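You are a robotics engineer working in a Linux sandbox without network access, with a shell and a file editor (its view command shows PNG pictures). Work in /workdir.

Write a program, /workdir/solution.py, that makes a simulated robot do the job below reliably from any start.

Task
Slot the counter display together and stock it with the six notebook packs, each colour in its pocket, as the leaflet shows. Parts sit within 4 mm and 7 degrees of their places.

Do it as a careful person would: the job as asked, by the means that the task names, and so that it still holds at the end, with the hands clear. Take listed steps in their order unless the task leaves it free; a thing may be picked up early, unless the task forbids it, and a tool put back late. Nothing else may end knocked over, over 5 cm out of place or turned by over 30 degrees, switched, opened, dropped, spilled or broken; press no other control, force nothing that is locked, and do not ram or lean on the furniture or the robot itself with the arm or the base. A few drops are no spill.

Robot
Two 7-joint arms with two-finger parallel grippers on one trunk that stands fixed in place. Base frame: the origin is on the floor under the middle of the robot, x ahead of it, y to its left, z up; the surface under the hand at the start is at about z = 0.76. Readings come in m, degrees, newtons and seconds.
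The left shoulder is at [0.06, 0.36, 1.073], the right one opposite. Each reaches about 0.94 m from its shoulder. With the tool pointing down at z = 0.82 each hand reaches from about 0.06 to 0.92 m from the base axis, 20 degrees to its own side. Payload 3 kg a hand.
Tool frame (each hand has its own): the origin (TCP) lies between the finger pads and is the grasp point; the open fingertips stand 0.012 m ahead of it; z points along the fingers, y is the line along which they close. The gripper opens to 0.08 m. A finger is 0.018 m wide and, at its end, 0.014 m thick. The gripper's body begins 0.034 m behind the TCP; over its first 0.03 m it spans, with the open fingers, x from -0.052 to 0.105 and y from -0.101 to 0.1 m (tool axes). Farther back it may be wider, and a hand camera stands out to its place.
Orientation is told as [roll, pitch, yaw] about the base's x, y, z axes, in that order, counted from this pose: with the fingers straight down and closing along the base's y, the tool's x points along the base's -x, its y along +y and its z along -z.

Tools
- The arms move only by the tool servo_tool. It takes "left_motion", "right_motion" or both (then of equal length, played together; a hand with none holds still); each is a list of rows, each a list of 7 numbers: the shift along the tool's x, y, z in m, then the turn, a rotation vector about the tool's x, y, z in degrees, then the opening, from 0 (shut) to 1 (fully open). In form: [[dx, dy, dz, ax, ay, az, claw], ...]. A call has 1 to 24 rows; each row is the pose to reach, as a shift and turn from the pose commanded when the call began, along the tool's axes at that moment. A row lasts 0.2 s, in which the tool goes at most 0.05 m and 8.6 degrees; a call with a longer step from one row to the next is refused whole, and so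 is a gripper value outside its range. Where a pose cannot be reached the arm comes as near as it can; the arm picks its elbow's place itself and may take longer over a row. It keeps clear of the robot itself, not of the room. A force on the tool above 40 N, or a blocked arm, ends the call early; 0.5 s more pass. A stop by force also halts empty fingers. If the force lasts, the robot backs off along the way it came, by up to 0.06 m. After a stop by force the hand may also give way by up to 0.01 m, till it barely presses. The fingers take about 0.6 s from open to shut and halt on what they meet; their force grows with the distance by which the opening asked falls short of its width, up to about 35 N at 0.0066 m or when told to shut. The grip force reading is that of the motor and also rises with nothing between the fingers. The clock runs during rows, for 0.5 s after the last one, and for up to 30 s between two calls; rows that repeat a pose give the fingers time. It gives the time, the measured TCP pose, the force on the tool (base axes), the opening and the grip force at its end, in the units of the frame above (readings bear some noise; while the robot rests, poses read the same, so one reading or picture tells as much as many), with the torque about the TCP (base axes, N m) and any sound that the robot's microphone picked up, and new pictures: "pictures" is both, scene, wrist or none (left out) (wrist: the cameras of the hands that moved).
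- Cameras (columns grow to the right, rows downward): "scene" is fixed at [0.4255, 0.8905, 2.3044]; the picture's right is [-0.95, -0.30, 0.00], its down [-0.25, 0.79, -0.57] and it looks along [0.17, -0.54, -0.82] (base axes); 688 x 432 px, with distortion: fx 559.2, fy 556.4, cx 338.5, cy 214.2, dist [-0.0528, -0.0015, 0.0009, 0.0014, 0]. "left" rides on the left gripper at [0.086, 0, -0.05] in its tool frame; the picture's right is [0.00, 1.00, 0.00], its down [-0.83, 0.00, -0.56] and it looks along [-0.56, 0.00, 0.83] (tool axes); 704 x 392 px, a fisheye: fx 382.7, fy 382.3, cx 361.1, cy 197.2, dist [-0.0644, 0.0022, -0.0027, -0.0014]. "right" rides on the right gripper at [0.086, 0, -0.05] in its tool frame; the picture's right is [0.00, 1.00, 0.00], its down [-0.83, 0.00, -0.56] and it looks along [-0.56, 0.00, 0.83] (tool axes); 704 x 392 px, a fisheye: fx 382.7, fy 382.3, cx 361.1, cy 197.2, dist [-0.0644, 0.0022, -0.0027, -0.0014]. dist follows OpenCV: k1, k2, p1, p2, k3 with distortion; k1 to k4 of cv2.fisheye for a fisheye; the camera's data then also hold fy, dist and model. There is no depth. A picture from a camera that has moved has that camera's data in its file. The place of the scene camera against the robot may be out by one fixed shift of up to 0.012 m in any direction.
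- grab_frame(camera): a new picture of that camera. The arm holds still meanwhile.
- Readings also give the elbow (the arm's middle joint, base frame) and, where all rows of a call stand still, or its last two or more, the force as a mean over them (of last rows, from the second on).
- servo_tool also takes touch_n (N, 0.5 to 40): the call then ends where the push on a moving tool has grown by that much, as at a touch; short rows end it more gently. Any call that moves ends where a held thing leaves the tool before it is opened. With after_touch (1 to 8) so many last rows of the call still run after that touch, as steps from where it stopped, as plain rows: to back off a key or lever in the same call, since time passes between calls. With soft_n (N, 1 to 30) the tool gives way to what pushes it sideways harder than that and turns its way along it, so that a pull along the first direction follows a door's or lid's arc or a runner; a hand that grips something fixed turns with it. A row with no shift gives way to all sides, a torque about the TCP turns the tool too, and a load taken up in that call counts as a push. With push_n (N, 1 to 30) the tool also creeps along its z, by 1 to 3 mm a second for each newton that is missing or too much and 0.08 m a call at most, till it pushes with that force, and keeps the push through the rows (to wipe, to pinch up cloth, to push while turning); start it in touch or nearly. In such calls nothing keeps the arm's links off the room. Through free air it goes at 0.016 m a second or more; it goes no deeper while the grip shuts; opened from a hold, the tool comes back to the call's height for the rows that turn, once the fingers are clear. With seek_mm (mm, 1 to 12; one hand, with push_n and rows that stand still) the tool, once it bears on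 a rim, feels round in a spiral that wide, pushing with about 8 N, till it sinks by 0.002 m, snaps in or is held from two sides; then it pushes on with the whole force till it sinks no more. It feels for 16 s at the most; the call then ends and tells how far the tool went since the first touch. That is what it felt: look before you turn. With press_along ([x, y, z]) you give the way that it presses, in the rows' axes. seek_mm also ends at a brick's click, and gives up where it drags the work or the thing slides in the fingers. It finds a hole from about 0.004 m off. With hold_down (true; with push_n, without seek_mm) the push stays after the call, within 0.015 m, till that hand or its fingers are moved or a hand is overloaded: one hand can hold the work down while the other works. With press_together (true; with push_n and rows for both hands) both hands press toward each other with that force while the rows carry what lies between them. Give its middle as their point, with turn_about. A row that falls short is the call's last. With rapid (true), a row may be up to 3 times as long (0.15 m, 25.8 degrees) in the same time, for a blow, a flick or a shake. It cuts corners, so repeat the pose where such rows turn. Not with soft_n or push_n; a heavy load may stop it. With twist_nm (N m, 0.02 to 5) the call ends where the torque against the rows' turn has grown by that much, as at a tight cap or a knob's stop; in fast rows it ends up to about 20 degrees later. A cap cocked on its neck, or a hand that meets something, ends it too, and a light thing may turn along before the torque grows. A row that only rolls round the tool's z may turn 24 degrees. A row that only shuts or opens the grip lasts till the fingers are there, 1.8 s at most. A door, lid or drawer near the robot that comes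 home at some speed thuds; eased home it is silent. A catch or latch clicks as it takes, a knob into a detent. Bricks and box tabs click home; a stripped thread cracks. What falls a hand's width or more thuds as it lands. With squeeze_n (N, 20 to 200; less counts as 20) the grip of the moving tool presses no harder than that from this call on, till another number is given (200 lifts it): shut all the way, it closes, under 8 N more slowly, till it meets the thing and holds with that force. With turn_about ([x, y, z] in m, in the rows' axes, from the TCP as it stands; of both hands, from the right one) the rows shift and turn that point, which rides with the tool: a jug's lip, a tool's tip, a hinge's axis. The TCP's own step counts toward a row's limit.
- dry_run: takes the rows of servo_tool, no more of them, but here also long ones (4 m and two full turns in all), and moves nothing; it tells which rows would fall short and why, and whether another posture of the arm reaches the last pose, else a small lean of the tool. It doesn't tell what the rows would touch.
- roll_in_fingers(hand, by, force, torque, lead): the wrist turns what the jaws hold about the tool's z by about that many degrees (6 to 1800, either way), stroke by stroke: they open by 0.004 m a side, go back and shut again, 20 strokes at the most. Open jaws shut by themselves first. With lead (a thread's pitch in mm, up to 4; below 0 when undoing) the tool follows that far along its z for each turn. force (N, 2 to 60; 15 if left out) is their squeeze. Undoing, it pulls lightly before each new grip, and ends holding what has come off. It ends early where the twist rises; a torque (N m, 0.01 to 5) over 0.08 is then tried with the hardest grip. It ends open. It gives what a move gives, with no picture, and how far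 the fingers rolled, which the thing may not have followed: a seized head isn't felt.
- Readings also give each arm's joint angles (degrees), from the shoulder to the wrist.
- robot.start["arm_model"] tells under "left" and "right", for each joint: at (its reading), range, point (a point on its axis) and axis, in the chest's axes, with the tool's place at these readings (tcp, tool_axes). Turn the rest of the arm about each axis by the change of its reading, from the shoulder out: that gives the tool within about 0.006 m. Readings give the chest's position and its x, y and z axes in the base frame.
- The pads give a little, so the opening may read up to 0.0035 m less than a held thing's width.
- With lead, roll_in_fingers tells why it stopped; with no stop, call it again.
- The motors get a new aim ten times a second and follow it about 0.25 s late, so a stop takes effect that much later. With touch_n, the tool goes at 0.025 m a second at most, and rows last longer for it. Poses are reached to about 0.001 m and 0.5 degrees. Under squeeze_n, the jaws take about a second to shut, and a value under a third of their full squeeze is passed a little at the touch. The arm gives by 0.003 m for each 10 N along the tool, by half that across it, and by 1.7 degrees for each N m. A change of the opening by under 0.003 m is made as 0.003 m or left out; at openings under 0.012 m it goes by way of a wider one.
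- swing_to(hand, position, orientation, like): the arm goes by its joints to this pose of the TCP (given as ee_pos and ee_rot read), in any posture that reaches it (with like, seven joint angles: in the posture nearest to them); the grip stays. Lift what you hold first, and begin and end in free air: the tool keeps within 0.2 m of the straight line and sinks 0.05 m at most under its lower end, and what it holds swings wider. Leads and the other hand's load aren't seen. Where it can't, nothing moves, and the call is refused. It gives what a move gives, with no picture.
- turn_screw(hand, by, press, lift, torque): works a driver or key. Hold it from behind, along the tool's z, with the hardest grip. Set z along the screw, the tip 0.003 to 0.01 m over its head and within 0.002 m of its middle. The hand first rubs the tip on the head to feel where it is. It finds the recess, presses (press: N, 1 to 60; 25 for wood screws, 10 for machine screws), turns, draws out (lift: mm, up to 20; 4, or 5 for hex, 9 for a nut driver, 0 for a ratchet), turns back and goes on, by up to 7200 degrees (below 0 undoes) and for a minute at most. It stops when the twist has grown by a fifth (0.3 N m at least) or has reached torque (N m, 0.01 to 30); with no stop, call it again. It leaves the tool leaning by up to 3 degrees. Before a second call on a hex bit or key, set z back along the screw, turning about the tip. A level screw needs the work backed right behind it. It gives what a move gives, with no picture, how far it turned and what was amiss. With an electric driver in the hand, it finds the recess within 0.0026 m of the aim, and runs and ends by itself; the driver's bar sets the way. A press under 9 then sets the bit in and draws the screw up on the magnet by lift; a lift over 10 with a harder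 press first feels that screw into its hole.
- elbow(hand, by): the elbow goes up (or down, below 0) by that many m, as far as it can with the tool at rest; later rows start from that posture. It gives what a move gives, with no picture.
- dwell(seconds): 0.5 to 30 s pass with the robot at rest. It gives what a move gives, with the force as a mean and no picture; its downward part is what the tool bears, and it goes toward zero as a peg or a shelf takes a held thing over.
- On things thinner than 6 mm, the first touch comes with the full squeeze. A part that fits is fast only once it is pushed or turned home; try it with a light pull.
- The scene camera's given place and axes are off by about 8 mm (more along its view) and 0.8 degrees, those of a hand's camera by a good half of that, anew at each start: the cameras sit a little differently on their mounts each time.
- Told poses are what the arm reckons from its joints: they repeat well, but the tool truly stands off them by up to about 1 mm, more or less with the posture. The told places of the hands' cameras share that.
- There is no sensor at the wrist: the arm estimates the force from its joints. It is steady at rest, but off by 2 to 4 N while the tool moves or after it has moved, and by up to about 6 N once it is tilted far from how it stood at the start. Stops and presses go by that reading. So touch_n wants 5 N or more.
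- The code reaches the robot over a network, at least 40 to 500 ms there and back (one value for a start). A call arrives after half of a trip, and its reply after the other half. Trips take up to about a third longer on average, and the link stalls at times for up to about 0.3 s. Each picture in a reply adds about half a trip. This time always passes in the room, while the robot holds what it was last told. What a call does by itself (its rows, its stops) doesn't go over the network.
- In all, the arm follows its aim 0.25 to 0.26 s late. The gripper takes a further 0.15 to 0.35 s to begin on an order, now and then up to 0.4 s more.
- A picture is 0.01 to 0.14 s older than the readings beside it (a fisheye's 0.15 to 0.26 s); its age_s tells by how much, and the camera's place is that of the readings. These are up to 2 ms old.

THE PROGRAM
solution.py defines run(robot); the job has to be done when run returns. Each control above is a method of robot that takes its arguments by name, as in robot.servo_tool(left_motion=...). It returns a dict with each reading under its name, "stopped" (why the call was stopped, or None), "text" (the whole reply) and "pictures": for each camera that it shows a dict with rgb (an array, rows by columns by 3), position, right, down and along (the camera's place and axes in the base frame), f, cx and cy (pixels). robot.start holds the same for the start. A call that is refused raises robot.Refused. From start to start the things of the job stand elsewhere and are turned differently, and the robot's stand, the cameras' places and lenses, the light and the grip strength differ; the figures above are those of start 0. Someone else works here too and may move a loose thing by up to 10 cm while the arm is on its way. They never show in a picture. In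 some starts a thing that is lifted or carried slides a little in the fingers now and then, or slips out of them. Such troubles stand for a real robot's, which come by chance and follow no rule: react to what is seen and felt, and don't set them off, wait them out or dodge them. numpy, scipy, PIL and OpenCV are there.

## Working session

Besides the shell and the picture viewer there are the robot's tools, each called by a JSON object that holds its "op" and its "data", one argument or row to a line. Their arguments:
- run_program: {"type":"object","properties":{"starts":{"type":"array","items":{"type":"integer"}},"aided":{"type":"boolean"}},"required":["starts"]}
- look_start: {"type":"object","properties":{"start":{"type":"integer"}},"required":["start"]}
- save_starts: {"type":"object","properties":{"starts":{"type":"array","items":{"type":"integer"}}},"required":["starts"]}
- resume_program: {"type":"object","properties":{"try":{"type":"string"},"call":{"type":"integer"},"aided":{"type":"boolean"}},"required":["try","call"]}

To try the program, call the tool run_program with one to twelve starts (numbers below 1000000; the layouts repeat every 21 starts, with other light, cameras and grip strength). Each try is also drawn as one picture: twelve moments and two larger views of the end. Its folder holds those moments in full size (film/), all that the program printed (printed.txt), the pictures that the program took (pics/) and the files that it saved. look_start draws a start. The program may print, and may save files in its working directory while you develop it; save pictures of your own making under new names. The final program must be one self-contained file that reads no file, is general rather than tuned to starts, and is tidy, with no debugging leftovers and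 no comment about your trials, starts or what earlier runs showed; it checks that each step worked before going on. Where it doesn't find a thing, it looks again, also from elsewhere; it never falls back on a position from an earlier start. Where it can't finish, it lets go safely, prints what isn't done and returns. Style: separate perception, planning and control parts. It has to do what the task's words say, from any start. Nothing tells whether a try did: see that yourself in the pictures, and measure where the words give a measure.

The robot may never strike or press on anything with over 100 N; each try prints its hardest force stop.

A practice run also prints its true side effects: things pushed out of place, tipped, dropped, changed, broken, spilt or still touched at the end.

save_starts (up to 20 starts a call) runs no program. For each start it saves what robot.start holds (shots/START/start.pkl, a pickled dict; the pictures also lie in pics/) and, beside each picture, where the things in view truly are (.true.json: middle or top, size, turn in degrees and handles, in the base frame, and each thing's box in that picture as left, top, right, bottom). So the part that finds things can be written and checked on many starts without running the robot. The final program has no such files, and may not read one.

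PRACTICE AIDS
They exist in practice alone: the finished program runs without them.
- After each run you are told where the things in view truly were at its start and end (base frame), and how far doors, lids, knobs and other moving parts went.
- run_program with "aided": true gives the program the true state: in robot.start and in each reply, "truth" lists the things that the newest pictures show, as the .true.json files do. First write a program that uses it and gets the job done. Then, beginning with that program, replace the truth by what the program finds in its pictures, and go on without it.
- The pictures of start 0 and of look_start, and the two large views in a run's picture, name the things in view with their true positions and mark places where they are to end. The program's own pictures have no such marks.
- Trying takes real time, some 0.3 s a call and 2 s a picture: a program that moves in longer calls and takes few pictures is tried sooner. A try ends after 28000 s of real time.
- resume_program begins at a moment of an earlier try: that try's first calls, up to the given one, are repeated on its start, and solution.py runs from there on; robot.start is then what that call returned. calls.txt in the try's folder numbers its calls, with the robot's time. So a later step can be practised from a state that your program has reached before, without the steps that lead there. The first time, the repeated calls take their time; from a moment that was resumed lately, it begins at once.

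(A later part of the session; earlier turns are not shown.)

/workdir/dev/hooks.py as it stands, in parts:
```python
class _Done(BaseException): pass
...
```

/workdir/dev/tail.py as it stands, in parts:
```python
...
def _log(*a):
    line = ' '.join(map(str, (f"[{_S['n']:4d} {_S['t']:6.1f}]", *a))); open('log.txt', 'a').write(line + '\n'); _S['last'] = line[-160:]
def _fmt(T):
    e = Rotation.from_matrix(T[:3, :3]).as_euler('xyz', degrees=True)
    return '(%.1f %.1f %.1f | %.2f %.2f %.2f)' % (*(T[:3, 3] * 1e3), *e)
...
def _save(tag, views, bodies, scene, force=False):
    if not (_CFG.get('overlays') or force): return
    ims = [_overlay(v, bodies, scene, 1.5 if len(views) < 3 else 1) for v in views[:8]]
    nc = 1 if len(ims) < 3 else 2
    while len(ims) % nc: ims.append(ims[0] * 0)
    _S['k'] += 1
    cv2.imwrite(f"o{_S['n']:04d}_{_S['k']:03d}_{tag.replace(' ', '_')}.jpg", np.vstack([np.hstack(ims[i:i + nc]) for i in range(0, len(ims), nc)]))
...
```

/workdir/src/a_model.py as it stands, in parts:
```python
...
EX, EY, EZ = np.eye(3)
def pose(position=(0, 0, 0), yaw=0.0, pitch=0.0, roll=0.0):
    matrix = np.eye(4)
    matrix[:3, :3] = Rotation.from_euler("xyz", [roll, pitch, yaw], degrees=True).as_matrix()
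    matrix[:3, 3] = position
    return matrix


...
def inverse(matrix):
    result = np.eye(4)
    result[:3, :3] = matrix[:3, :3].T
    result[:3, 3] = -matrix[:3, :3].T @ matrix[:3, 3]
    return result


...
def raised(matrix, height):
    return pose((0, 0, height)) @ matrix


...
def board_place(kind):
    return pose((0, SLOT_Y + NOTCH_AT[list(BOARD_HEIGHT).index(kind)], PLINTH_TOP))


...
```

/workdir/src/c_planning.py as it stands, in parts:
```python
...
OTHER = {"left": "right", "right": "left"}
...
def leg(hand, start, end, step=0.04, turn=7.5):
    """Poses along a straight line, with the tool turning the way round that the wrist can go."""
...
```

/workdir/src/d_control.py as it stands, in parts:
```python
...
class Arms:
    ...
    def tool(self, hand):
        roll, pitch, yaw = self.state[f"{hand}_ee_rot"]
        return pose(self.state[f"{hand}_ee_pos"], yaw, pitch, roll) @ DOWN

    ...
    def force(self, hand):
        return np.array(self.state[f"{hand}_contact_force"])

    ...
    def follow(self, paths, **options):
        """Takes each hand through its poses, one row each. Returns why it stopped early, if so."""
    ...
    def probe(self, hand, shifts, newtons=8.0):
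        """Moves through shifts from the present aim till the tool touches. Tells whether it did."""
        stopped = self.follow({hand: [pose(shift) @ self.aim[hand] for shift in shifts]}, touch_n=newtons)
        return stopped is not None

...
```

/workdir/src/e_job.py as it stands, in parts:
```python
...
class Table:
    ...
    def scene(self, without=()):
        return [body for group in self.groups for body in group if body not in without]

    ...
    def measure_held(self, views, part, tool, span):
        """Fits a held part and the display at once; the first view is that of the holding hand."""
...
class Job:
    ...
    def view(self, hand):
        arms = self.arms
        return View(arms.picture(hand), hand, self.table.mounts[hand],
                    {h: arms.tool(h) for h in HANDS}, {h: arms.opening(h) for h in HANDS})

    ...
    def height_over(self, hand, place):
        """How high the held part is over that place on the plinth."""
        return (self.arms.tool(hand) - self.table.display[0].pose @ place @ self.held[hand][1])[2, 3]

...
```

```bash
cd /workdir && tail -c +29001 src/e_job.py; cat build.py dev/tail.py dev/hooks.py dev/last.sh
```

```text
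#!/usr/bin/env python3
"""build.py final | build.py [key=value ...] [state=runs/.../state_xxx.pkl]"""
import sys, glob, base64, zlib, re
src = ''.join(open(f).read() for f in sorted(glob.glob('/workdir/src/[a-e]_*.py')))
if sys.argv[1:] != ['final']:
    cfg = {}; exp = ''
    for a in sys.argv[1:]:
        k, v = a.split('=')
        if k == 'state':
            cfg['state'] = base64.b64encode(zlib.compress(open(v, 'rb').read())).decode()
            cfg['call'] = int(re.search(r'state_(\d+)', v).group(1)); cfg['skip'] = re.search(r'state_\d+_(survey|bring_plinth|calibrate|fit)', v).group(1); print('resume at call', cfg['call'])
        elif k == 'exp': exp = open(v).read()
        else: cfg[k] = eval(v)
    src += open('/workdir/dev/tail.py').read().replace('__HOOKS__', open('/workdir/dev/hooks.py').read()).replace('__CFG__', repr(cfg)) + exp
compile(src, 'solution.py', 'exec')
open('/workdir/solution.py', 'w').write(src)
print(len(src.splitlines()), 'lines')


# ---------------- DEV TAIL ----------------
import pickle as _pk, base64 as _b64, time as _tm, traceback as _tb, zlib as _zl
np.set_printoptions(precision=4, suppress=True, linewidth=220)
_CFG = __CFG__
_S = dict(n=0, t=0.0, truth={}, job=None, k=0, shots={})
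def _log(*a):
    line = ' '.join(map(str, (f"[{_S['n']:4d} {_S['t']:6.1f}]", *a))); open('log.txt', 'a').write(line + '\n'); _S['last'] = line[-160:]
def _fmt(T):
    e = Rotation.from_matrix(T[:3, :3]).as_euler('xyz', degrees=True)
    return '(%.1f %.1f %.1f | %.2f %.2f %.2f)' % (*(T[:3, 3] * 1e3), *e)
def _d(a, b):
    s = pose_step(inverse(a) @ b)
    return '(%.2f %.2f %.2f | %.2f %.2f %.2f)' % (*(s[:3] * 1e3), *s[3:])
class _Robot:
    def __init__(s, r): s.r = r; s.start = r.start; s.Refused = r.Refused; _S['t'] = r.start['time_s']
    def __getattr__(s, name):
        f = getattr(s.r, name)
        def g(**kw):
            _S['n'] += 1
            out = f(**kw); _S['t'] = out.get('time_s', _S['t'])
            if out.get('truth'): _S['truth'] = out['truth']
            if name != 'grab_frame':
                hs = [h for h in HANDS if h + '_motion' in kw or kw.get('hand') == h]
                snd = [l for l in out.get('text', '').split('\n') if 'sound' in l.lower() or 'heard' in l.lower() or 'fell short' in l.lower()]
                if out.get('stopped') or snd or _CFG.get('verbose') or 'touch_n' in kw:
                    _log('   .', name, {k: v for k, v in kw.items() if 'motion' not in k}, 'STOP ' + str(out['stopped']).replace('the force on the tool changed by as much as was asked', 'touch').replace('stopped in ', '').replace("; the commanded pose now lies on the row's line, as far along as the tool got", '')[:_CFG.get('stoplen', 60)] if out.get('stopped') else '', *snd,
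                         *[f"{h[0]} {np.array(out[h + '_ee_pos'])} F{out[h + '_contact_force']} w{out[h + '_gripper_width']}" for h in hs])
            return out
        return g
def _overlay(view, bodies, scene, sc=1.5):
    im = cv2.resize(np.ascontiguousarray(view.rgb[:, :, ::-1]), None, fx=sc, fy=sc, interpolation=cv2.INTER_CUBIC)
    for l in outlines([view], bodies, scene, 300):
        for (u, v), o in zip(view.project(l.points), l.borne_out()):
            cv2.circle(im, (int(((u + .5) * sc - .5) * 16), int(((v + .5) * sc - .5) * 16)), 14, (0, 255, 0) if o else (255, 0, 255), -1, cv2.LINE_AA, 4)
    return np.ascontiguousarray(im[::-1, ::-1])
def _save(tag, views, bodies, scene, force=False):
    if not (_CFG.get('overlays') or force): return
    ims = [_overlay(v, bodies, scene, 1.5 if len(views) < 3 else 1) for v in views[:8]]
    nc = 1 if len(ims) < 3 else 2
    while len(ims) % nc: ims.append(ims[0] * 0)
    _S['k'] += 1
    cv2.imwrite(f"o{_S['n']:04d}_{_S['k']:03d}_{tag.replace(' ', '_')}.jpg", np.vstack([np.hstack(ims[i:i + nc]) for i in range(0, len(ims), nc)]))
def _wrap(cls, name, before=None, after=None):
    f = getattr(cls, name)
    def g(self, *a, **k):
        ctx = before(self, *a, **k) if before else None
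        r = f(self, *a, **k)
        if after: after(self, ctx, r, *a, **k)
        return r
    setattr(cls, name, g)
__HOOKS__
class _P(_pk.Pickler):
    def persistent_id(s, o):
        if isinstance(o, Shape): return 'S' + next(k for k, v in SHAPES.items() if v is o)
        if isinstance(o, _Robot): return 'R'
        if isinstance(o, type) and o.__name__ in globals() and globals()[o.__name__] is o and o.__module__ == __name__: return 'C' + o.__name__
        return None
    def reducer_override(s, o):
        if type(o).__module__ == __name__ and not isinstance(o, (type, Shape, _Robot)) and hasattr(o, '__dict__'):
            import copyreg
            return copyreg._reconstructor, (type(o), object, None), {k: v for k, v in o.__dict__.items() if k != 'state'}
        return NotImplemented
class _U(_pk.Unpickler):
    def persistent_load(s, i): return SHAPES[i[1:]] if i[0] == 'S' else _S['robot'] if i == 'R' else globals()[i[1:]]
def _dump(job, tag):
    with open(f"state_{_S['n']:04d}_{tag.replace(' ', '_')}.pkl", 'wb') as f: _P(f).dump(job)
_run = run
def run(robot):
    import io
    _S['robot'] = robot = _Robot(robot)
    if _CFG.get('state'):
        job = _U(io.BytesIO(_zl.decompress(_b64.b64decode(_CFG['state'])))).load()
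        job.arms.state = robot.start; _S['n'] = _CFG['call']
        def init(self, robot): self.__dict__.update(job.__dict__)
        Job.__init__ = init
    t = _tm.process_time()
    try: _run(robot)
    except _Done: _log('DEV STOP')
    except Exception: _log('EXC', '\n'.join(l for l in _tb.format_exc().split('\n') if ('File' in l and not l.endswith(' in g')) or l[:1] not in ' ')[-700:])
    print(_S.get('last', ''))
    _log('end; cpu %.0f' % (_tm.process_time() - t))
    if _CFG.get('shots'): _pk.dump(_S['shots'], open('shots.pkl', 'wb'))
class _Done(BaseException): pass
def _rel(tb, p): return _fmt(inverse(tb.display[0].pose) @ p.pose)
_wrap(Table, 'read', None, lambda s, c, r, views: (_log('read ->', r, *[f"\n      {g[0].kind} {_fmt(g[0].pose)} sup {support(views, g, s.scene()):.2f}" for g in s.groups], [p.name for p in s.racks[1][1:]]), _save('read', views, s.scene(), s.scene(), r is not None)))
_wrap(Table, 'calibrate', None, lambda s, c, r, views, groups: (_log('mounts', *[_d(np.eye(4), s.mounts[h]) for h in HANDS], 'plinth', _fmt(s.display[0].pose)), len(groups) == 1 and _save('calib', views, groups[0], s.scene())))
_wrap(Table, 'confirm', lambda s, v, g, *a, **k: g[0].pose, lambda s, c, r, views, g, *a, **k: ((not r or gap_between(c, g[0].pose)[0] > 0.001) and _log('  confirm', g[0].kind, r, _d(c, g[0].pose), 'sup %.2f' % support(views, g, s.scene())), not r and _save('NOconfirm ' + g[0].kind, views, g, s.scene(), True)))
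_wrap(Table, 'find_again', lambda s, v, g: g[0].pose, lambda s, c, r, views, g: (_log('  find_again', g[0].kind, r, _d(c, g[0].pose)), _save('again ' + g[0].kind, views, g, s.scene(), True)))
_wrap(Table, 'measure_part', lambda s, v, p, *a, **k: p.pose, lambda s, c, r, views, p, *a, **k: (_log('  part', p.name, r, _d(c, p.pose), 'sup %.2f' % support(views, [p], s.scene())), _save('part ' + p.name, views, [p], s.scene(), not r)))
_wrap(Table, 'measure_held', lambda s, v, p, *a, **k: (p.pose, s.display[0].pose), lambda s, c, r, views, p, *a, **k: (_log('  held', r, 'moved', _d(c[0], p.pose), 'disp', _d(c[1], s.display[0].pose), 'rel', _rel(s, p), 'sup', *['%.2f' % support([v], [p], [*s.scene(), p]) for v in views]), _save('held ' + p.name, views, [p, *s.display], [*s.scene(), p], not r)))
def _stage(name):
    def before(s, *a, **k):
        tag = name + (' ' + a[0] if a and isinstance(a[0], str) else '')
        _S['stage'] = _S.get('stage', 0) + 1
        _dump(s, tag); _log('=====', tag)
        if _S['stage'] > _CFG.get('stages', 99): raise _Done()
    _wrap(Job, name, before)
    f = getattr(Job, name)
    def g(s, *a, **k):
        if _CFG.get('skip') and name != _CFG['skip']: return
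        _CFG['skip'] = None
        return f(s, *a, **k)
    setattr(Job, name, g)
for _n in ('survey', 'bring_plinth', 'calibrate', 'fit'): _stage(_n)
_wrap(Job, 'close_on', None, lambda s, c, r, p, g: _log(' close_on', p.name, g.hand, _fmt(g.grip @ DOWN), r, 'w', s.arms.opening(g.hand)))
_wrap(Job, 'lower', None, lambda s, c, r, h, d, *a: _log('  lower %.1f left %.1f' % (d * 1e3, r * 1e3)))
_wrap(Job, 'drag', lambda s, g, h, t, n: _log(' drag', g[0].kind, h, len(t), _fmt(t[0] @ DOWN), _fmt(t[-1] @ DOWN)), lambda s, c, r, g, *a: _log(' dragged to', _fmt(g[0].pose)))
_wrap(Job, 'turn_plinth', lambda s: _log(' turn'), lambda s, c, r, *a: _log(' turned to', _fmt(s.table.display[0].pose)))
_wrap(Job, 'slide_rack', lambda s, r, g: _log(' slide', r[0].kind, _d(r[0].pose, g)))
_wrap(Job, 'nudge', lambda s, r: _log(' nudge', r.kind, _fmt(r.pose)))
_travel = Arms.travel
def _trav(s, hand, path, *a, **k):
    start = s.aim[hand]; q = s.state[hand + '_joint angles']
    try: return _travel(s, hand, path, *a, **k)
    except Trouble:
        _log('TRAVEL FAIL', hand, _fmt(start @ DOWN), '->', _fmt(path[-1] @ DOWN), 'at', _fmt(s.tool(hand) @ DOWN), 'q', q, '->', s.state[hand + '_joint angles'], 'wrist', wrist(hand, start), wrist(hand, path[-1]), 'other', _fmt(s.tool(OTHER[hand]) @ DOWN), '\n', s.state['text'][:300])
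        raise
Arms.travel = _trav
_wrap(Job, 'insert', None, lambda s, c, r, h, place: _log(' inserted, height %.1f' % (s.height_over(h, place) * 1e3)))
d=$(ls -d /workdir/runs/* | tail -${2:-1} | head -1); echo $d; cut -c1-${1:-200} $d/log.txt | grep -v "touch_n': [0-9.]*}  " | sed 's/  */ /g; s/servo_tool //; s/touch_n/t/'
```

```bash
cd /workdir && ls runs/016_start0 | head -100; bash dev/last.sh 220 | tail -60
```

```text
calls.txt
film
film.png
log.txt
o0210_001_part_price_board.jpg
o0222_002_part_panel.jpg
o0235_003_held_panel.jpg
o0241_004_held_panel.jpg
o0253_005_part_panel.jpg
o0255_006_part_price_board.jpg
o0268_007_held_price_board.jpg
o0274_008_held_price_board.jpg
o0284_009_part_price_board.jpg
o0286_010_part_low_board.jpg
o0297_011_held_low_board.jpg
o0303_012_held_low_board.jpg
o0312_013_held_low_board.jpg
o0321_014_held_low_board.jpg
o0330_015_held_low_board.jpg
o0336_016_held_low_board.jpg
o0342_017_held_low_board.jpg
o0351_018_held_low_board.jpg
o0357_019_held_low_board.jpg
o0362_020_held_low_board.jpg
o0371_021_held_low_board.jpg
pics
printed.txt
solution.py
state_0194_fit_panel.pkl
state_0253_fit_price_board.pkl
state_0284_fit_low_board.pkl
[ 194 391.6] ===== fit panel
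[ 194 391.6] slide board rack (0.00 -55.00 0.00 | 0.00 0.00 0.00)
[ 197 398.3] confirm low riser True (-3.33 -1.82 0.00 | 0.00 -0.00 0.01) sup 0.85
[ 202 406.6] close_on low riser left (0.0 0.0 29.0 | 0.00 0.00 -180.00) True w 0.0292
[ 205 414.2] lower 17.0 left 1.6
[ 210 422.5] confirm board rack True (-1.15 0.44 0.00 | -0.00 0.00 0.13) sup 0.73
[ 210 422.5] part price board True (0.18 0.21 0.00 | 0.16 0.00 -0.03) sup 0.94
[ 215 431.6] close_on price board left (0.0 0.0 45.0 | 0.00 0.00 0.00) True w 0.0035
[ 222 447.0] confirm board rack True (1.43 2.40 -0.00 | -0.00 0.00 -0.09) sup 0.87
[ 222 447.0] part panel True (-0.41 0.86 0.00 | 0.40 0.00 0.04) sup 0.80
[ 227 455.6] close_on panel left (56.7 0.0 141.0 | 0.00 0.00 -180.00) True w 0.0041
[ 235 475.3] held True moved (-1.60 0.35 0.47 | 0.25 -0.13 -0.13) disp (0.02 -0.07 -0.24 | -0.04 0.01 0.01) rel (111.0 -11.0 64.4 | 0.04 2.14 89.79) sup 0.92 0.72
[ 241 481.4] held True moved (0.43 0.12 -1.90 | -0.03 0.05 -0.28) disp (0.03 -0.05 -0.11 | -0.06 0.03 0.00) rel (109.7 -10.7 33.0 | -0.22 2.66 89.47) sup 0.89 0.76
[ 246 490.7] lower 16.6 left 0.3
[ 248 494.7] lower 9.2 left 2.6
[ 248 494.7] inserted, height -0.9
[ 253 500.0] part panel True (0.14 0.05 -1.12 | 0.05 -0.36 -0.01) sup 0.82
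[ 253 500.0] ===== fit price board
[ 255 505.9] part price board True (-0.06 0.25 0.00 | 0.35 0.00 0.01) sup 0.92
[ 263 518.0] close_on price board left (-50.0 0.0 45.0 | 0.00 0.00 0.00) True w 0.0032
[ 268 525.9] held True moved (0.69 0.26 1.19 | -0.08 0.06 -0.02) disp (0.00 -0.12 0.30 | -0.22 0.04 -0.04) rel (0.6 -67.1 111.5 | 0.24 0.12 0.01) sup 0.87 0.83
[ 274 532.1] held True moved (0.20 -0.13 0.39 | 0.08 0.11 -0.00) disp (-0.09 -0.15 0.40 | -0.27 0.11 -0.06) rel (0.2 -67.1 76.1 | 0.38 0.15 0.01) sup 0.85 0.93
[ 279 543.2] . {'t': 8.0} STOP row 22 (left hand): touch l [0.4682 0.0002 0.8304] F[-2.1, -1.1, 0.1] w0.0032
[ 279 543.2] lower 51.5 left 3.2
[ 279 543.2] inserted, height 0.3
[ 284 548.4] part price board True (-0.62 -0.07 0.20 | 0.04 0.05 -0.08) sup 0.97
[ 284 548.4] ===== fit low board
[ 286 554.0] part low board True (-0.02 0.37 0.00 | 0.43 -0.00 -0.05) sup 0.96
[ 292 563.6] close_on low board left (-50.0 0.0 75.0 | 0.00 0.00 0.00) True w 0.0032
[ 297 571.0] held True moved (-0.83 -0.37 0.29 | -0.70 0.11 -0.11) disp (0.07 -0.08 0.20 | -0.12 -0.02 -0.01) rel (-0.8 -29.8 142.0 | -0.58 0.13 -0.00) sup 0.94 0.86
[ 303 577.4] held True moved (0.52 -0.17 0.26 | 0.15 0.16 0.05) disp (-0.02 -0.09 0.22 | -0.18 0.04 -0.02) rel (0.6 -29.5 106.2 | 0.13 -0.07 0.05) sup 0.91 0.88
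[ 308 587.6] . {'t': 8.0} STOP row 14 (left hand): touch l [ 0.5061 -0.0033 0.8866] F[0.4, 0.1, -0.6] w0.0035
[ 308 587.6] lower 81.5 left 29.9
[ 312 590.6] held True moved (0.15 -0.20 0.03 | -0.14 0.04 -0.06) disp (-0.03 -0.12 0.28 | -0.23 0.05 -0.05) rel (-0.7 -28.7 106.3 | 0.14 -0.04 -0.05) sup 0.90 0.89
[ 317 600.9] . {'t': 8.0} STOP row 14 (left hand): touch l [ 0.5066 -0.0033 0.8872] F[-1.4, 0.1, -0.7] w0.0035
[ 317 600.9] lower 81.5 left 29.8
[ 321 603.9] held True moved (-0.24 0.37 -0.04 | 0.02 -0.13 0.00) disp (0.02 -0.15 0.37 | -0.27 0.02 -0.07) rel (-0.3 -29.5 105.2 | 0.20 -0.14 -0.05) sup 0.92 0.86
[ 326 614.2] . {'t': 8.0} STOP row 14 (left hand): touch l [ 0.507 -0.0032 0.8873] F[-3.8, 0.6, 2.0] w0.0032
[ 326 614.2] lower 81.5 left 29.3
[ 330 617.1] held True moved (0.16 0.50 -0.42 | 0.57 -0.17 0.04) disp (0.09 -0.12 0.22 | -0.21 -0.02 -0.01) rel (0.1 -27.5 106.4 | 0.71 -0.18 0.44) sup 0.92 0.88
[ 336 622.9] held True moved (0.05 0.20 0.86 | 0.18 0.12 0.00) disp (-0.00 -0.14 0.27 | -0.23 0.03 -0.04) rel (-0.0 -30.3 103.4 | 0.41 -0.20 0.48) sup 0.91 0.85
[ 342 628.7] held True moved (0.03 -0.12 -0.67 | 0.06 -0.14 0.01) disp (0.04 -0.15 0.16 | -0.21 0.00 -0.03) rel (-0.1 -29.6 102.8 | 0.45 -0.21 -0.03) sup 0.90 0.89
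[ 347 639.1] . {'t': 8.0} STOP row 14 (left hand): touch l [ 0.5066 -0.003 0.887 ] F[-1.4, -1.0, -0.6] w0.0032
[ 347 639.1] lower 81.5 left 28.8
[ 351 642.0] held True moved (0.24 0.12 0.44 | 0.02 -0.01 -0.07) disp (0.01 -0.13 0.25 | -0.21 0.01 -0.04) rel (-0.1 -28.6 106.7 | -0.24 -0.03 0.33) sup 0.91 0.88
[ 357 647.9] held True moved (-0.00 0.29 0.26 | 0.07 0.03 0.01) disp (0.01 -0.13 0.29 | -0.23 0.03 -0.02) rel (0.3 -30.5 103.7 | -0.15 -0.02 0.31) sup 0.91 0.89
[ 362 652.6] held True moved (0.06 -0.07 -0.53 | 0.01 -0.08 0.03) disp (0.05 -0.12 0.23 | -0.20 0.01 -0.02) rel (-0.2 -29.9 103.4 | -0.16 -0.08 0.33) sup 0.92 0.87
[ 367 662.9] . {'t': 8.0} STOP row 14 (left hand): touch l [ 0.5077 -0.0025 0.888 ] F[0.1, -0.7, -0.4] w0.0032
[ 367 662.9] lower 81.5 left 30.8
[ 371 666.0] held True moved (-0.18 -0.12 0.19 | -0.12 0.06 0.00) disp (0.05 -0.13 0.27 | -0.23 0.01 -0.02) rel (0.0 -29.3 106.1 | 0.24 0.28 0.37) sup 0.91 0.87
[ 376 676.2] . {'t': 8.0} STOP row 14 (left hand): touch l [ 0.5063 -0.002 0.8866] F[-1.0, -0.1, -1.8] w0.0032
[ 376 676.2] lower 81.5 left 29.7
[ 378 679.2] EXC Traceback (most recent call last):
 File "solution.py", line 1919, in run
 File "solution.py", line 1801, in run
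 File "solution.py", line 1795, in <lambda>
 File "solution.py", line 1785, in fit
 File "solution.py", line 1747, in insert
<run_path>.Trouble: the low board does not go in
[ 378 679.2] end; cpu 14
```

View /workdir/runs/016_start0/o0303_012_held_low_board.jpg

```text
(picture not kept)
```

```bash
cd /workdir && ls dev; cat dev/lib.py | head -80; ls shots | head -30; python -c "
import json,glob
f=sorted(glob.glob('shots/0/pics/*scene*.true.json'))
print(f); d=json.load(open(f[0])); print(json.dumps(d)[:2500])"
```

```text
base.py
he0_left.npy
he0_right.npy
hooks.py
last.sh
lay.py
layouts.pkl
lib.py
m1.py
m2.py
m3.py
m4.py
m5.py
m6.py
m7.py
meas.py
mini.py
paper.py
pfit.py
pp.sh
show.py
survey_old.py
t1.py
t2.py
t3.py
t4.py
t5.py
t6.py
t7.py
t8.py
t9.py
tail.py
x_grip.py
x_press.py
import sys, pickle, time, glob
import numpy as np
np.set_printoptions(precision=4,suppress=True,linewidth=200)
src=''.join(open(f).read() for f in sorted(glob.glob('/workdir/src/[a-e]_*.py')))
exec(compile(src,'solution','exec'))
def mkview(p,mount=np.eye(4)):
    T=np.eye(4); T[:3,3],T[:3,:3]=p['ee']; far=pose((0,0,5))
    h=p['hand']; o='left' if h=='right' else 'right'
    return View(p,h,mount,{h:T,o:far},{h:p['width'],o:0.08})
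def overlay(view,bodies,scene,sc=2,crop=None,match=True):
    im=cv2.resize(np.ascontiguousarray(view.rgb[:,:,::-1]),None,fx=sc,fy=sc,interpolation=cv2.INTER_CUBIC)
    for l in outlines([view],bodies,scene,2000):
        px=view.project(l.points); ok=l.borne_out()
        for (u,v),o in zip(px,ok):
            cv2.circle(im,(int(((u+.5)*sc-.5)*16),int(((v+.5)*sc-.5)*16)),14,(0,255,0) if o else (255,0,255),-1,cv2.LINE_AA,4)
    return np.ascontiguousarray(im[::-1,::-1])
def mosaic(ims,nc,fn='/workdir/v/a.png'):
    ims=list(ims)
    while len(ims)%nc: ims.append(ims[0]*0)
    cv2.imwrite(fn,np.vstack([np.hstack(ims[i:i+nc]) for i in range(0,len(ims),nc)]))
def at(kind,contents,place):
    g=loaded(kind,contents); place_bodies(g,place); return g
0
1
10
11
12
13
14
15
16
17
18
19
2
3
4
5
6
7
8
9
['shots/0/pics/000_scene.true.json']
{"time_s": 0.0, "things": [{"name": "display plinth", "centre": [0.747, -0.062, 0.773], "size": [0.27, 0.193, 0.026], "yaw": 136.0, "tilt": 0, "foot_top_z": [0.76, 0.786], "box": [287, 178, 350, 263]}, {"name": "stepped side panel", "centre": [0.78, 0.274, 0.842], "size": [0.14, 0.004, 0.153], "yaw": -90.0, "tilt": 0, "foot_top_z": [0.766, 0.919], "box": [274, 263, 294, 328]}, {"name": "stepped side panel", "centre": [0.82, 0.274, 0.842], "size": [0.14, 0.004, 0.153], "yaw": -90.0, "tilt": 0, "foot_top_z": [0.766, 0.919], "box": [262, 260, 282, 325]}, {"name": "stepped side panel", "centre": [0.86, 0.274, 0.842], "size": [0.14, 0.004, 0.153], "yaw": -90.0, "tilt": 0, "foot_top_z": [0.766, 0.919], "box": [248, 256, 269, 321]}, {"name": "price board", "centre": [0.62, 0.265, 0.788], "size": [0.25, 0.004, 0.045], "yaw": -90.0, "tilt": 0, "foot_top_z": [0.766, 0.811], "box": [323, 284, 351, 361]}, {"name": "low cross board", "centre": [0.7, 0.265, 0.803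], "size": [0.25, 0.004, 0.075], "yaw": -90.0, "tilt": 0, "foot_top_z": [0.766, 0.841], "box": [295, 269, 325, 352]}, {"name": "high cross board", "centre": [0.74, 0.265, 0.818], "size": [0.25, 0.004, 0.105], "yaw": -90.0, "tilt": 0, "foot_top_z": [0.766, 0.871], "box": [281, 257, 313, 348]}, {"name": "tall cross board", "centre": [0.9, 0.265, 0.833], "size": [0.25, 0.004, 0.135], "yaw": -90.0, "tilt": 0, "foot_top_z": [0.766, 0.901], "box": [224, 238, 265, 331]}, {"name": "low riser", "centre": [0.542, 0.264, 0.775], "size": [0.101, 0.03, 0.03], "yaw": 112.0, "tilt": 0, "foot_top_z": [0.76, 0.79], "box": [357, 309, 371, 346]}, {"name": "low riser", "centre": [0.481, 0.075, 0.775], "size": [0.101, 0.03, 0.03], "yaw": 63.0, "tilt": 0, "foot_top_z": [0.76, 0.79], "box": [385, 263, 415, 293]}, {"name": "tall riser", "centre": [0.506, -0.312, 0.79], "size": [0.101, 0.03, 0.06], "yaw": -153.0, "tilt": 0, "foot_top_z": [0.76, 0.82], "box": [406, 167, 438, 188]}, {"name": "tall riser", "centre": [0.435, -0.107, 0.79], "size": [0.101, 0.03, 0.06], "yaw": -162.0, "tilt": 0, "foot_top_z": [0.76, 0.82], "box": [415, 227, 446, 240]}, {"name": "blue notebook pack", "centre": [0.756, -0.438, 0.839], "size": [0.1, 0.03, 0.147], "yaw": -85.0, "tilt": 0, "foot_top_z": [0.766, 0.913], "box": [356, 100, 369, 148]}, {"name": "orange notebook pack", "centre": [0.804, -0.303, 0.839], "size": [0.1, 0.03, 0.147], "yaw": -85.0, "tilt": 0, "foot_top_z": [0.766, 0.913], "box": [330, 124, 344, 173]}, {"name": "red notebook pack", "centre":
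```

```bash
cd /workdir && cat > dev/x_board.py <<'EOF'

def _lower(s, hand, distance, newtons=8.0):
    arms = s.arms
    part, grip = s.held[hand]
    place = board_place(part.kind)
    R = s.table.display[0].pose[:3, :3]
    def rep(tag):
        rel = inverse(s.table.display[0].pose @ place) @ arms.tool(hand) @ inverse(grip)
        rela = inverse(s.table.display[0].pose @ place) @ arms.aim[hand] @ inverse(grip)
        _log(tag, 'aim', _fmt(rela), 'is', _fmt(rel), 'F', arms.force(hand) @ R, 'T', np.array(arms.state[hand + '_wrist_torque']) @ R)
    rep('start')
    h = s.height_over(hand, place)
    arms.follow({hand: [raised(arms.aim[hand], -d) for d in np.linspace(0, h - 0.031, 10)]})
    rep('near')
    for i in range(14):
        arms.follow({hand: [raised(arms.aim[hand], -0.001)] * 3})
        rep('step')
        if i in (5, 13):
            views = [s.view(hand), s.view(OTHER[hand])]
            part.pose = arms.tool(hand) @ inverse(grip)
            _save('contact', views, [part, *s.table.display], [*s.table.scene(), part], True)
        if arms.force(hand)[2] > 25: break
    raise _Done()
Job.lower = _lower
EOF
python build.py overlays=1 state=runs/016_start0/state_0284_fit_low_board.pkl exp=dev/x_board.py; cat runs/016_start0/calls.txt | sed -n '1,3p;280,290p'
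```

```text
resume at call 284
1948 lines
1 0.9 s servo_tool
2 2.2 s servo_tool
3 4.4 s servo_tool
280 544.7 s servo_tool
281 546.3 s servo_tool
282 548.4 s servo_tool
283 548.7 s grab_frame
284 549.1 s grab_frame
285 554.0 s servo_tool
286 554.2 s grab_frame
287 556.5 s servo_tool
288 557.5 s servo_tool
289 559.8 s servo_tool
290 560.8 s servo_tool
```

{"op": "resume_program", "data": {
  "try": "016_start0",
  "call": 284
}}

```text
start 0: the program ran to its end; ended at 613 s after 49 calls; force stops 0; side effects: show wall1 is still touched; picture: runs/017_start0/film.png
truly, at the start (base frame, m): display plinth middle [0.747, -0.062, 0.773], turned 136.0 degrees; stepped side panel middle [0.78, 0.274, 0.842], turned -90.0 degrees; stepped side panel middle [0.82, 0.274, 0.842], turned -90.0 degrees; stepped side panel middle [0.86, 0.274, 0.842], turned -90.0 degrees; price board middle [0.62, 0.265, 0.788], turned -90.0 degrees; low cross board middle [0.7, 0.265, 0.803], turned -90.0 degrees; high cross board middle [0.74, 0.265, 0.818], turned -90.0 degrees; tall cross board middle [0.9, 0.265, 0.833], turned -90.0 degrees; low riser middle [0.542, 0.264, 0.775], turned 112.0 degrees; low riser middle [0.481, 0.075, 0.775], turned 63.0 degrees; tall riser middle [0.506, -0.312, 0.79], turned -153.0 degrees; tall riser middle [0.435, -0.107, 0.79], turned -162.0 degrees; blue notebook pack middle [0.756, -0.438, 0.839], turned -85.0 degrees; orange notebook pack middle [0.804, -0.303, 0.839], turned -85.0 degrees; red notebook pack middle [0.684, -0.314, 0.839], turned -85.0 degrees; green notebook pack middle [0.816, -0.432, 0.839], turned -85.0 degrees
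truly, at the end (base frame, m): display plinth middle [0.533, -0.053, 0.773], turned -91.0 degrees; stepped side panel middle [0.526, 0.057, 0.845], turned -2.0 degrees; stepped side panel middle [0.523, -0.053, 0.845], turned -2.0 degrees; stepped side panel middle [0.521, -0.163, 0.845], turned -2.0 degrees; price board middle [0.467, -0.05, 0.809], turned -91.0 degrees; low cross board middle [0.504, -0.052, 0.84], turned -91.0 degrees; high cross board middle [0.687, 0.264, 0.818], turned -90.0 degrees; tall cross board middle [0.847, 0.263, 0.833], turned -90.0 degrees; low riser middle [0.491, 0.363, 0.775], turned 90.0 degrees; low riser middle [0.45, 0.127, 0.775], turned 34.0 degrees; tall riser middle [0.506, -0.312, 0.79], turned -153.0 degrees; tall riser middle [0.391, -0.404, 0.79], turned -90.0 degrees; blue notebook pack middle [0.756, -0.438, 0.839], turned -85.0 degrees; orange notebook pack middle [0.804, -0.303, 0.839], turned -85.0 degrees; red notebook pack middle [0.684, -0.314, 0.839], turned -85.0 degrees; green notebook pack middle [0.816, -0.432, 0.839], turned -85.0 degrees
[ 333  612.2] DEV STOP
```

```bash
cd /workdir && bash dev/last.sh 220 | tail -22; ls runs/017_start0 | grep contact
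```

```text
[ 293 564.0] close_on low board left (-50.0 0.0 75.0 | 0.00 0.00 0.00) True w 0.0035
[ 298 571.5] held True moved (-0.22 -0.03 1.55 | 0.07 -0.30 -0.06) disp (0.09 -0.09 0.30 | -0.16 -0.01 -0.01) rel (-0.4 -28.2 143.0 | 0.33 -0.48 0.36) sup 0.94 0.88
[ 304 577.7] held True moved (-0.05 0.48 -0.70 | 0.18 0.09 0.05) disp (0.05 -0.07 0.23 | -0.14 -0.00 -0.02) rel (-0.1 -28.1 103.8 | 0.28 -0.30 -0.13) sup 0.92 0.87
[ 310 583.5] held True moved (-0.02 0.10 0.19 | -0.02 0.02 -0.01) disp (0.01 -0.08 0.17 | -0.14 0.01 -0.01) rel (0.5 -29.0 105.0 | 0.16 0.20 -0.13) sup 0.91 0.89
[ 314 589.4] start aim (-0.2 -1.0 78.4 | -0.10 0.03 0.11) is (0.4 -1.1 78.3 | -0.34 0.10 0.37) F [-0.4974 -0.1117 -0.2004] T [-0.0556 0.2291 -0.1495]
[ 315 592.1] near aim (-0.2 -0.9 31.0 | -0.10 0.03 0.11) is (0.0 -0.9 31.0 | -0.34 0.10 0.37) F [-0.7704 -1.2175 -0.703 ] T [0.0085 0.0601 0.0601]
[ 316 593.5] step aim (-0.2 -0.9 30.0 | -0.10 0.03 0.11) is (0.0 -0.9 29.9 | -0.34 0.10 0.37) F [-0.6802 -0.8156 -0.5021] T [-0.0242 0.1691 0.1404]
[ 317 594.9] step aim (-0.2 -0.8 29.0 | -0.10 0.03 0.11) is (-0.1 -0.7 28.8 | -0.34 0.10 0.37) F [ 0.1171 -0.6964 -0.4016] T [-0.1129 0.117 0.1003]
[ 318 596.2] step aim (-0.2 -0.8 28.0 | -0.10 0.03 0.11) is (0.0 -1.0 27.8 | -0.34 0.10 0.37) F [-0.0997 0.0006 -1.3 ] T [-0.1302 0.0066 0.08 ]
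[ 319 597.6] step aim (-0.2 -0.8 27.0 | -0.10 0.03 0.11) is (0.3 -0.8 27.2 | -0.34 0.10 0.37) F [-0.1778 -0.9018 -1.2022] T [-0.1436 0.1466 -0.0097]
[ 320 599.0] step aim (-0.2 -0.8 26.0 | -0.10 0.03 0.11) is (0.2 -0.9 26.2 | -0.34 0.00 0.27) F [-0.3755 -1.0085 -0.4025] T [-0.1329 0.1168 0.0203]
[ 321 600.4] step aim (-0.2 -0.8 25.0 | -0.10 0.03 0.11) is (0.0 -0.9 24.7 | -0.34 0.10 0.27) F [-0.0707 -1.2011 -0.4029] T [0.0551 0.2012 0.0805]
[ 324 602.7] step aim (-0.2 -0.8 24.0 | -0.10 0.03 0.11) is (0.1 -0.9 23.8 | -0.34 0.10 0.37) F [-0.3778 -0.9073 -0.9022] T [-0.0349 0.199 0.1005]
[ 325 604.0] step aim (-0.2 -0.8 23.0 | -0.10 0.03 0.11) is (0.1 -1.0 23.8 | -0.34 0.10 0.27) F [-0.2802 -0.8047 -1.002 ] T [-0.0349 0.1989 0.1205]
[ 326 605.4] step aim (-0.2 -0.8 22.0 | -0.10 0.03 0.11) is (0.2 -1.1 22.2 | -0.34 0.10 0.27) F [-0.3827 -0.7083 -0.5018] T [-0.0544 0.1786 0.0404]
[ 327 606.8] step aim (-0.2 -0.8 21.0 | -0.10 0.03 0.11) is (0.2 -1.1 20.9 | -0.34 0.10 0.37) F [ 0.2171 -0.6937 -0.5016] T [-0.1146 0.187 0.1204]
[ 328 608.1] step aim (-0.2 -0.8 20.0 | -0.10 0.03 0.11) is (0.1 -1.0 19.7 | -0.34 0.10 0.37) F [-0.7753 -1.017 -0.9026] T [-0.1439 0.1562 0.1303]
[ 329 609.5] step aim (-0.2 -0.8 19.0 | -0.10 0.03 0.11) is (0.3 -1.2 18.6 | -0.34 0.10 0.37) F [-0.1802 -0.8008 -1.6019] T [-0.1163 0.257 0.1206]
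[ 330 610.9] step aim (-0.2 -0.8 18.0 | -0.10 0.03 0.11) is (0.3 -1.2 18.7 | -0.34 0.10 0.37) F [-0.1729 -1.1015 -1.3026] T [-0.1166 0.2669 0.1406]
[ 331 612.2] step aim (-0.2 -0.8 17.0 | -0.10 0.03 0.11) is (0.1 -1.0 17.3 | -0.34 0.10 0.37) F [-0.1948 -0.201 -1.6005] T [-0.1846 0.1852 0.1404]
[ 333 612.2] DEV STOP
[ 333 612.2] end; cpu 3
o0323_005_contact.jpg
o0333_006_contact.jpg
```

```bash
cd /workdir && cat > dev/x_board.py <<'EOF'

def _lower(s, hand, distance, newtons=8.0):
    arms = s.arms
    part, grip = s.held[hand]
    place = board_place(part.kind)
    P = s.table.display[0].pose
    R = P[:3, :3]
    def rep(tag):
        rel = inverse(P @ place) @ arms.tool(hand) @ inverse(grip)
        rela = inverse(P @ place) @ arms.aim[hand] @ inverse(grip)
        _log(tag, 'aim', _fmt(rela), 'is', _fmt(rel), 'F', (arms.force(hand) @ R).round(1), 'T', (np.array(arms.state[hand + '_wrist_torque']) @ R).round(2))
    rep('start')
    h = s.height_over(hand, place)
    arms.follow({hand: [raised(arms.aim[hand], -d) for d in np.linspace(0, h - 0.031, 10)]})
    rep('near')
    for dy, yaw in ((0.0, 0), (0.001, 0), (-0.002, 0), (0.0005, 0.6), (-0.001, -0.7), (0.002, 0)):
        goal = P @ place @ pose((0, dy, 0.031), yaw) @ grip
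        arms.aim[hand] = arms.aim[hand]
        arms.follow({hand: leg(hand, arms.aim[hand], goal, 0.005) + [goal] * 2})
        rep('--- offset %s %s' % (dy, yaw))
        arms.probe(hand, [-d * EZ for d in np.arange(0.001, 0.012, 0.001)], 6)
        rep('probe')
        for k in range(2):
            if s.height_over(hand, place) < 0.02: break
            t = np.linspace(0, 1, 21)[1:]
            centre = P @ place
            moves = [centre @ pose((0, 0.002 * np.sin(4 * np.pi * u) , 0), 0.4 * np.sin(6 * np.pi * u)) @ inverse(centre) for u in t]
            down = -EZ @ arms.aim[hand][:3, :3]
            arms.follow({hand: [m @ arms.aim[hand] for m in moves]}, push_n=7, press_along=down.tolist())
            if k == 0 and dy == 0.001: _log(arms.state['text'][:600])
            arms.aim[hand] = arms.tool(hand)
            rep('wiggle')
        arms.follow({hand: [raised(arms.aim[hand], d) for d in np.linspace(0, 0.031 - s.height_over(hand, place), 8)]})
        rep('up')
        views = [s.view(hand), s.view(OTHER[hand])]
        tool = arms.tool(hand)
        part.pose = tool @ inverse(grip)
        s.table.measure_held(views, part, tool, 0.003)
        grip = inverse(part.pose) @ tool; s.held[hand] = part, grip
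        P = s.table.display[0].pose
    raise _Done()
Job.lower = _lower
EOF
python build.py overlays=1 state=runs/016_start0/state_0284_fit_low_board.pkl exp=dev/x_board.py
```

```text
resume at call 284
1966 lines
```

{"op": "resume_program", "data": {
  "try": "016_start0",
  "call": 284
}}

```text
start 0: the program ran to its end; ended at 654 s after 63 calls; force stops 0; side effects: show wall1 is still touched; picture: runs/018_start0/film.png
truly, at the start (base frame, m): display plinth middle [0.747, -0.062, 0.773], turned 136.0 degrees; stepped side panel middle [0.78, 0.274, 0.842], turned -90.0 degrees; stepped side panel middle [0.82, 0.274, 0.842], turned -90.0 degrees; stepped side panel middle [0.86, 0.274, 0.842], turned -90.0 degrees; price board middle [0.62, 0.265, 0.788], turned -90.0 degrees; low cross board middle [0.7, 0.265, 0.803], turned -90.0 degrees; high cross board middle [0.74, 0.265, 0.818], turned -90.0 degrees; tall cross board middle [0.9, 0.265, 0.833], turned -90.0 degrees; low riser middle [0.542, 0.264, 0.775], turned 112.0 degrees; low riser middle [0.481, 0.075, 0.775], turned 63.0 degrees; tall riser middle [0.506, -0.312, 0.79], turned -153.0 degrees; tall riser middle [0.435, -0.107, 0.79], turned -162.0 degrees; blue notebook pack middle [0.756, -0.438, 0.839], turned -85.0 degrees; orange notebook pack middle [0.804, -0.303, 0.839], turned -85.0 degrees; red notebook pack middle [0.684, -0.314, 0.839], turned -85.0 degrees; green notebook pack middle [0.816, -0.432, 0.839], turned -85.0 degrees
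truly, at the end (base frame, m): display plinth middle [0.533, -0.053, 0.773], turned -91.0 degrees; stepped side panel middle [0.526, 0.056, 0.845], turned -1.0 degrees; stepped side panel middle [0.523, -0.054, 0.845], turned -1.0 degrees; stepped side panel middle [0.521, -0.164, 0.845], turned -1.0 degrees; price board middle [0.466, -0.052, 0.809], turned -91.0 degrees; low cross board middle [0.508, -0.054, 0.852], turned -91.0 degrees; high cross board middle [0.687, 0.264, 0.818], turned -90.0 degrees; tall cross board middle [0.847, 0.263, 0.833], turned -90.0 degrees; low riser middle [0.491, 0.363, 0.775], turned 90.0 degrees; low riser middle [0.45, 0.127, 0.775], turned 34.0 degrees; tall riser middle [0.506, -0.312, 0.79], turned -153.0 degrees; tall riser middle [0.391, -0.404, 0.79], turned -90.0 degrees; blue notebook pack middle [0.756, -0.438, 0.839], turned -85.0 degrees; orange notebook pack middle [0.804, -0.303, 0.839], turned -85.0 degrees; red notebook pack middle [0.684, -0.314, 0.839], turned -85.0 degrees; green notebook pack middle [0.816, -0.432, 0.839], turned -85.0 degrees
[ 347  652.9] DEV STOP
```

```bash
cd /workdir && bash dev/last.sh 420 | tail -n +7
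```

```text
[ 311 585.0] held True moved (0.05 -0.22 0.01 | -0.04 0.09 -0.11) disp (-0.05 -0.11 0.20 | -0.20 0.06 -0.03) rel (0.3 -30.4 103.7 | 0.00 0.05 0.08) sup 0.91 0.88
[ 312 587.2] start aim (-0.0 -0.1 78.1 | 0.00 0.01 0.02) is (-0.1 -0.3 78.3 | 0.00 0.05 0.08) F [-0.2 -0.9 -0.8] T [-0.05 0.1 0.04]
[ 313 590.1] near aim (0.0 0.1 30.7 | 0.00 0.01 0.02) is (-0.1 -0.2 31.0 | -0.10 -0.05 -0.02) F [ 0. -1.3 0.3] T [-0.05 0.05 -0.07]
[ 314 591.5] --- offset 0.0 0 aim (0.0 0.0 31.0 | 0.00 0.00 -0.00) is (-0.0 -0.1 31.1 | -0.10 -0.05 -0.02) F [ 0.2 -1.6 -0.4] T [-0.02 0.1 -0.12]
[ 315 594.4] probe aim (0.0 0.0 20.0 | 0.00 0.00 -0.00) is (0.1 -0.0 21.1 | -0.10 -0.05 -0.02) F [ 1.8 -4.7 -0.1] T [0. 0.25 0.05]
[ 316 599.2] wiggle aim (0.3 -0.5 4.2 | 0.00 -0.25 -0.02) is (0.3 -0.5 4.2 | 0.00 -0.25 -0.02) F [-0.3 -3.9 7.4] T [-0.37 0.51 -0.07]
[ 317 601.6] up aim (0.3 -0.6 31.2 | 0.00 -0.25 -0.02) is (-0.1 0.0 27.4 | -0.10 -0.05 -0.02) F [ 0.5 -2.3 -0.6] T [-0.09 0.22 -0.26]
[ 319 601.6] held True moved (0.82 -0.79 -3.37 | -0.64 0.31 0.05) disp (0.43 -0.98 0.38 | -0.56 -0.05 0.02) rel (0.3 -29.7 49.4 | -0.18 0.31 0.00) sup 0.93 0.93
[ 320 604.0] --- offset 0.001 0 aim (-0.0 1.0 31.0 | 0.00 0.00 0.00) is (-0.3 1.6 27.2 | -0.18 0.31 0.00) F [ 0.8 -2.1 -0.8] T [-0.06 0.32 -0.33]
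[ 321 606.9] probe aim (0.0 1.1 20.0 | 0.00 0.00 0.00) is (0.6 1.1 17.8 | -0.27 0.11 -0.20) F [ 0.1 -3.9 1.2] T [-0.12 0.09 0.16]
[ 322 609.3] up aim (-0.0 1.0 33.2 | 0.00 0.00 0.00) is (0.1 2.6 29.6 | -0.08 0.20 0.20) F [ 0.8 -0.3 -1.5] T [-0.07 0.26 -0.16]
[ 324 609.3] held True moved (0.15 -0.29 0.44 | -0.24 -0.29 0.03) disp (-0.08 -0.48 0.58 | 0.19 0.11 0.07) rel (0.2 -26.5 55.5 | -0.51 -0.19 0.16) sup 0.92 0.92
[ 325 611.7] --- offset -0.002 0 aim (0.0 -2.0 31.0 | 0.00 0.00 -0.00) is (-0.0 -1.2 27.6 | -0.11 0.11 0.06) F [-0.2 0.1 -1.2] T [-0.23 0.2 -0.22]
[ 326 614.7] probe aim (0.0 -1.9 20.0 | 0.00 0.00 -0.00) is (0.3 -1.2 16.6 | -0.11 0.11 0.16) F [ 0.7 -0.8 -1.3] T [-0.11 0.33 0.01]
[ 327 617.1] up aim (-0.0 -2.0 34.3 | 0.00 0.00 -0.00) is (-0.0 -1.3 30.7 | -0.11 0.11 0.16) F [-0.2 0.3 -0.5] T [-0.32 0.11 -0.13]
[ 329 617.1] held True moved (-0.09 0.46 0.35 | 0.43 -0.16 0.02) disp (0.02 0.16 -0.22 | 0.12 -0.01 0.08) rel (-0.2 -30.3 57.4 | 0.19 -0.04 0.10) sup 0.92 0.90
[ 330 619.5] --- offset 0.0005 0.6 aim (0.0 0.5 31.0 | 0.00 0.00 0.60) is (0.4 1.7 28.1 | -0.01 -0.04 0.50) F [ 0.4 -0.9 1.2] T [-0.11 -0.02 -0.14]
[ 331 621.2] . {'t': 6} STOP row 5 (left hand): touch l [ 0.5073 -0.0024 0.8908] F[-0.8, -0.2, 0.1] w0.0032
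[ 331 621.2] probe aim (0.4 1.6 27.5 | -0.01 -0.24 0.40) is (0.4 1.6 27.5 | -0.01 -0.24 0.40) F [ 0.2 -0.8 0.1] T [-0.25 0.24 -0.08]
[ 332 626.0] wiggle aim (-0.0 0.4 17.0 | -0.21 0.16 0.20) is (-0.0 0.4 17.0 | -0.21 0.16 0.20) F [-0.2 -2.4 0.4] T [-0.17 0.17 -0.07]
[ 333 628.4] up aim (-0.1 0.3 30.9 | -0.21 0.16 0.20) is (-0.5 1.0 30.0 | -0.21 0.26 0.50) F [-0.5 -0.5 -1.8] T [-0.09 -0.03 -0.42]
[ 335 628.4] held True moved (1.11 -0.34 -0.54 | -0.14 -0.86 -0.21) disp (0.37 0.34 -0.65 | -0.09 0.27 -0.06) rel (0.0 -29.2 56.1 | -0.26 -0.87 0.35) sup 0.94 0.89
[ 336 630.8] --- offset -0.001 -0.7 aim (-0.0 -1.0 31.0 | 0.00 0.00 -0.70) is (0.3 -0.1 30.9 | -0.06 -0.16 -0.25) F [ 0.7 -1.5 -0.4] T [-0.27 0.25 -0.38]
[ 337 633.8] probe aim (0.1 -0.9 20.0 | 0.00 0.00 -0.70) is (0.4 -0.1 19.4 | 0.04 -0.16 -0.15) F [ 0.6 -1.3 -0.8] T [-0.06 0.01 0.06]
[ 338 636.2] up aim (-0.0 -1.0 31.7 | 0.00 0.00 -0.70) is (0.0 -0.1 31.8 | 0.04 -0.16 -0.15) F [ 0.1 -0.9 -0.9] T [-0.18 0.26 -0.27]
[ 340 636.2] held True moved (0.43 0.25 1.22 | 0.10 -0.20 0.18) disp (-0.71 -0.41 0.62 | 0.03 0.41 -0.04) rel (0.8 -28.8 58.5 | 0.11 -0.77 0.06) sup 0.90 0.92
[ 341 638.6] --- offset 0.002 0 aim (0.0 2.0 31.0 | 0.00 0.00 0.00) is (0.2 2.7 30.5 | 0.41 -0.07 0.06) F [-0.2 -0.5 0.5] T [ 0.09 0.02 -0.13]
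[ 342 641.0] . {'t': 6} STOP row 8 (left hand): touch l [ 0.5088 -0.0033 0.8913] F[-1.9, -0.6, 0.5] w0.0032
[ 342 641.0] probe aim (0.4 3.2 27.2 | 0.20 -0.38 0.36) is (0.4 3.2 27.2 | 0.20 -0.38 0.36) F [ 0.6 -1.9 0.5] T [ 0.03 0.09 -0.04]
[ 343 645.8] wiggle aim (0.3 3.4 26.9 | 0.10 -0.18 0.47) is (0.3 3.4 26.9 | 0.10 -0.18 0.47) F [-0.5 -2.5 6.4] T [-0.15 0.2 -0.1 ]
[ 344 650.5] wiggle aim (0.3 3.6 26.9 | 0.10 -0.28 0.57) is (0.3 3.6 26.9 | 0.10 -0.28 0.57) F [-1.2 -1.7 6.7] T [-0.11 0.19 0.02]
[ 345 652.9] up aim (0.3 3.5 31.3 | 0.10 -0.28 0.57) is (-0.0 3.4 27.4 | 0.10 -0.08 0.37) F [ 0.6 0. -0.9] T [-0.09 0.21 -0.16]
[ 347 652.9] held True moved (0.88 -0.10 1.83 | -0.12 -0.76 0.20) disp (0.14 0.31 0.08 | 0.08 0.07 -0.04) rel (0.6 -26.3 55.2 | -0.10 -0.90 0.61) sup 0.92 0.93
[ 347 652.9] DEV STOP
[ 347 652.9] end; cpu 5
```

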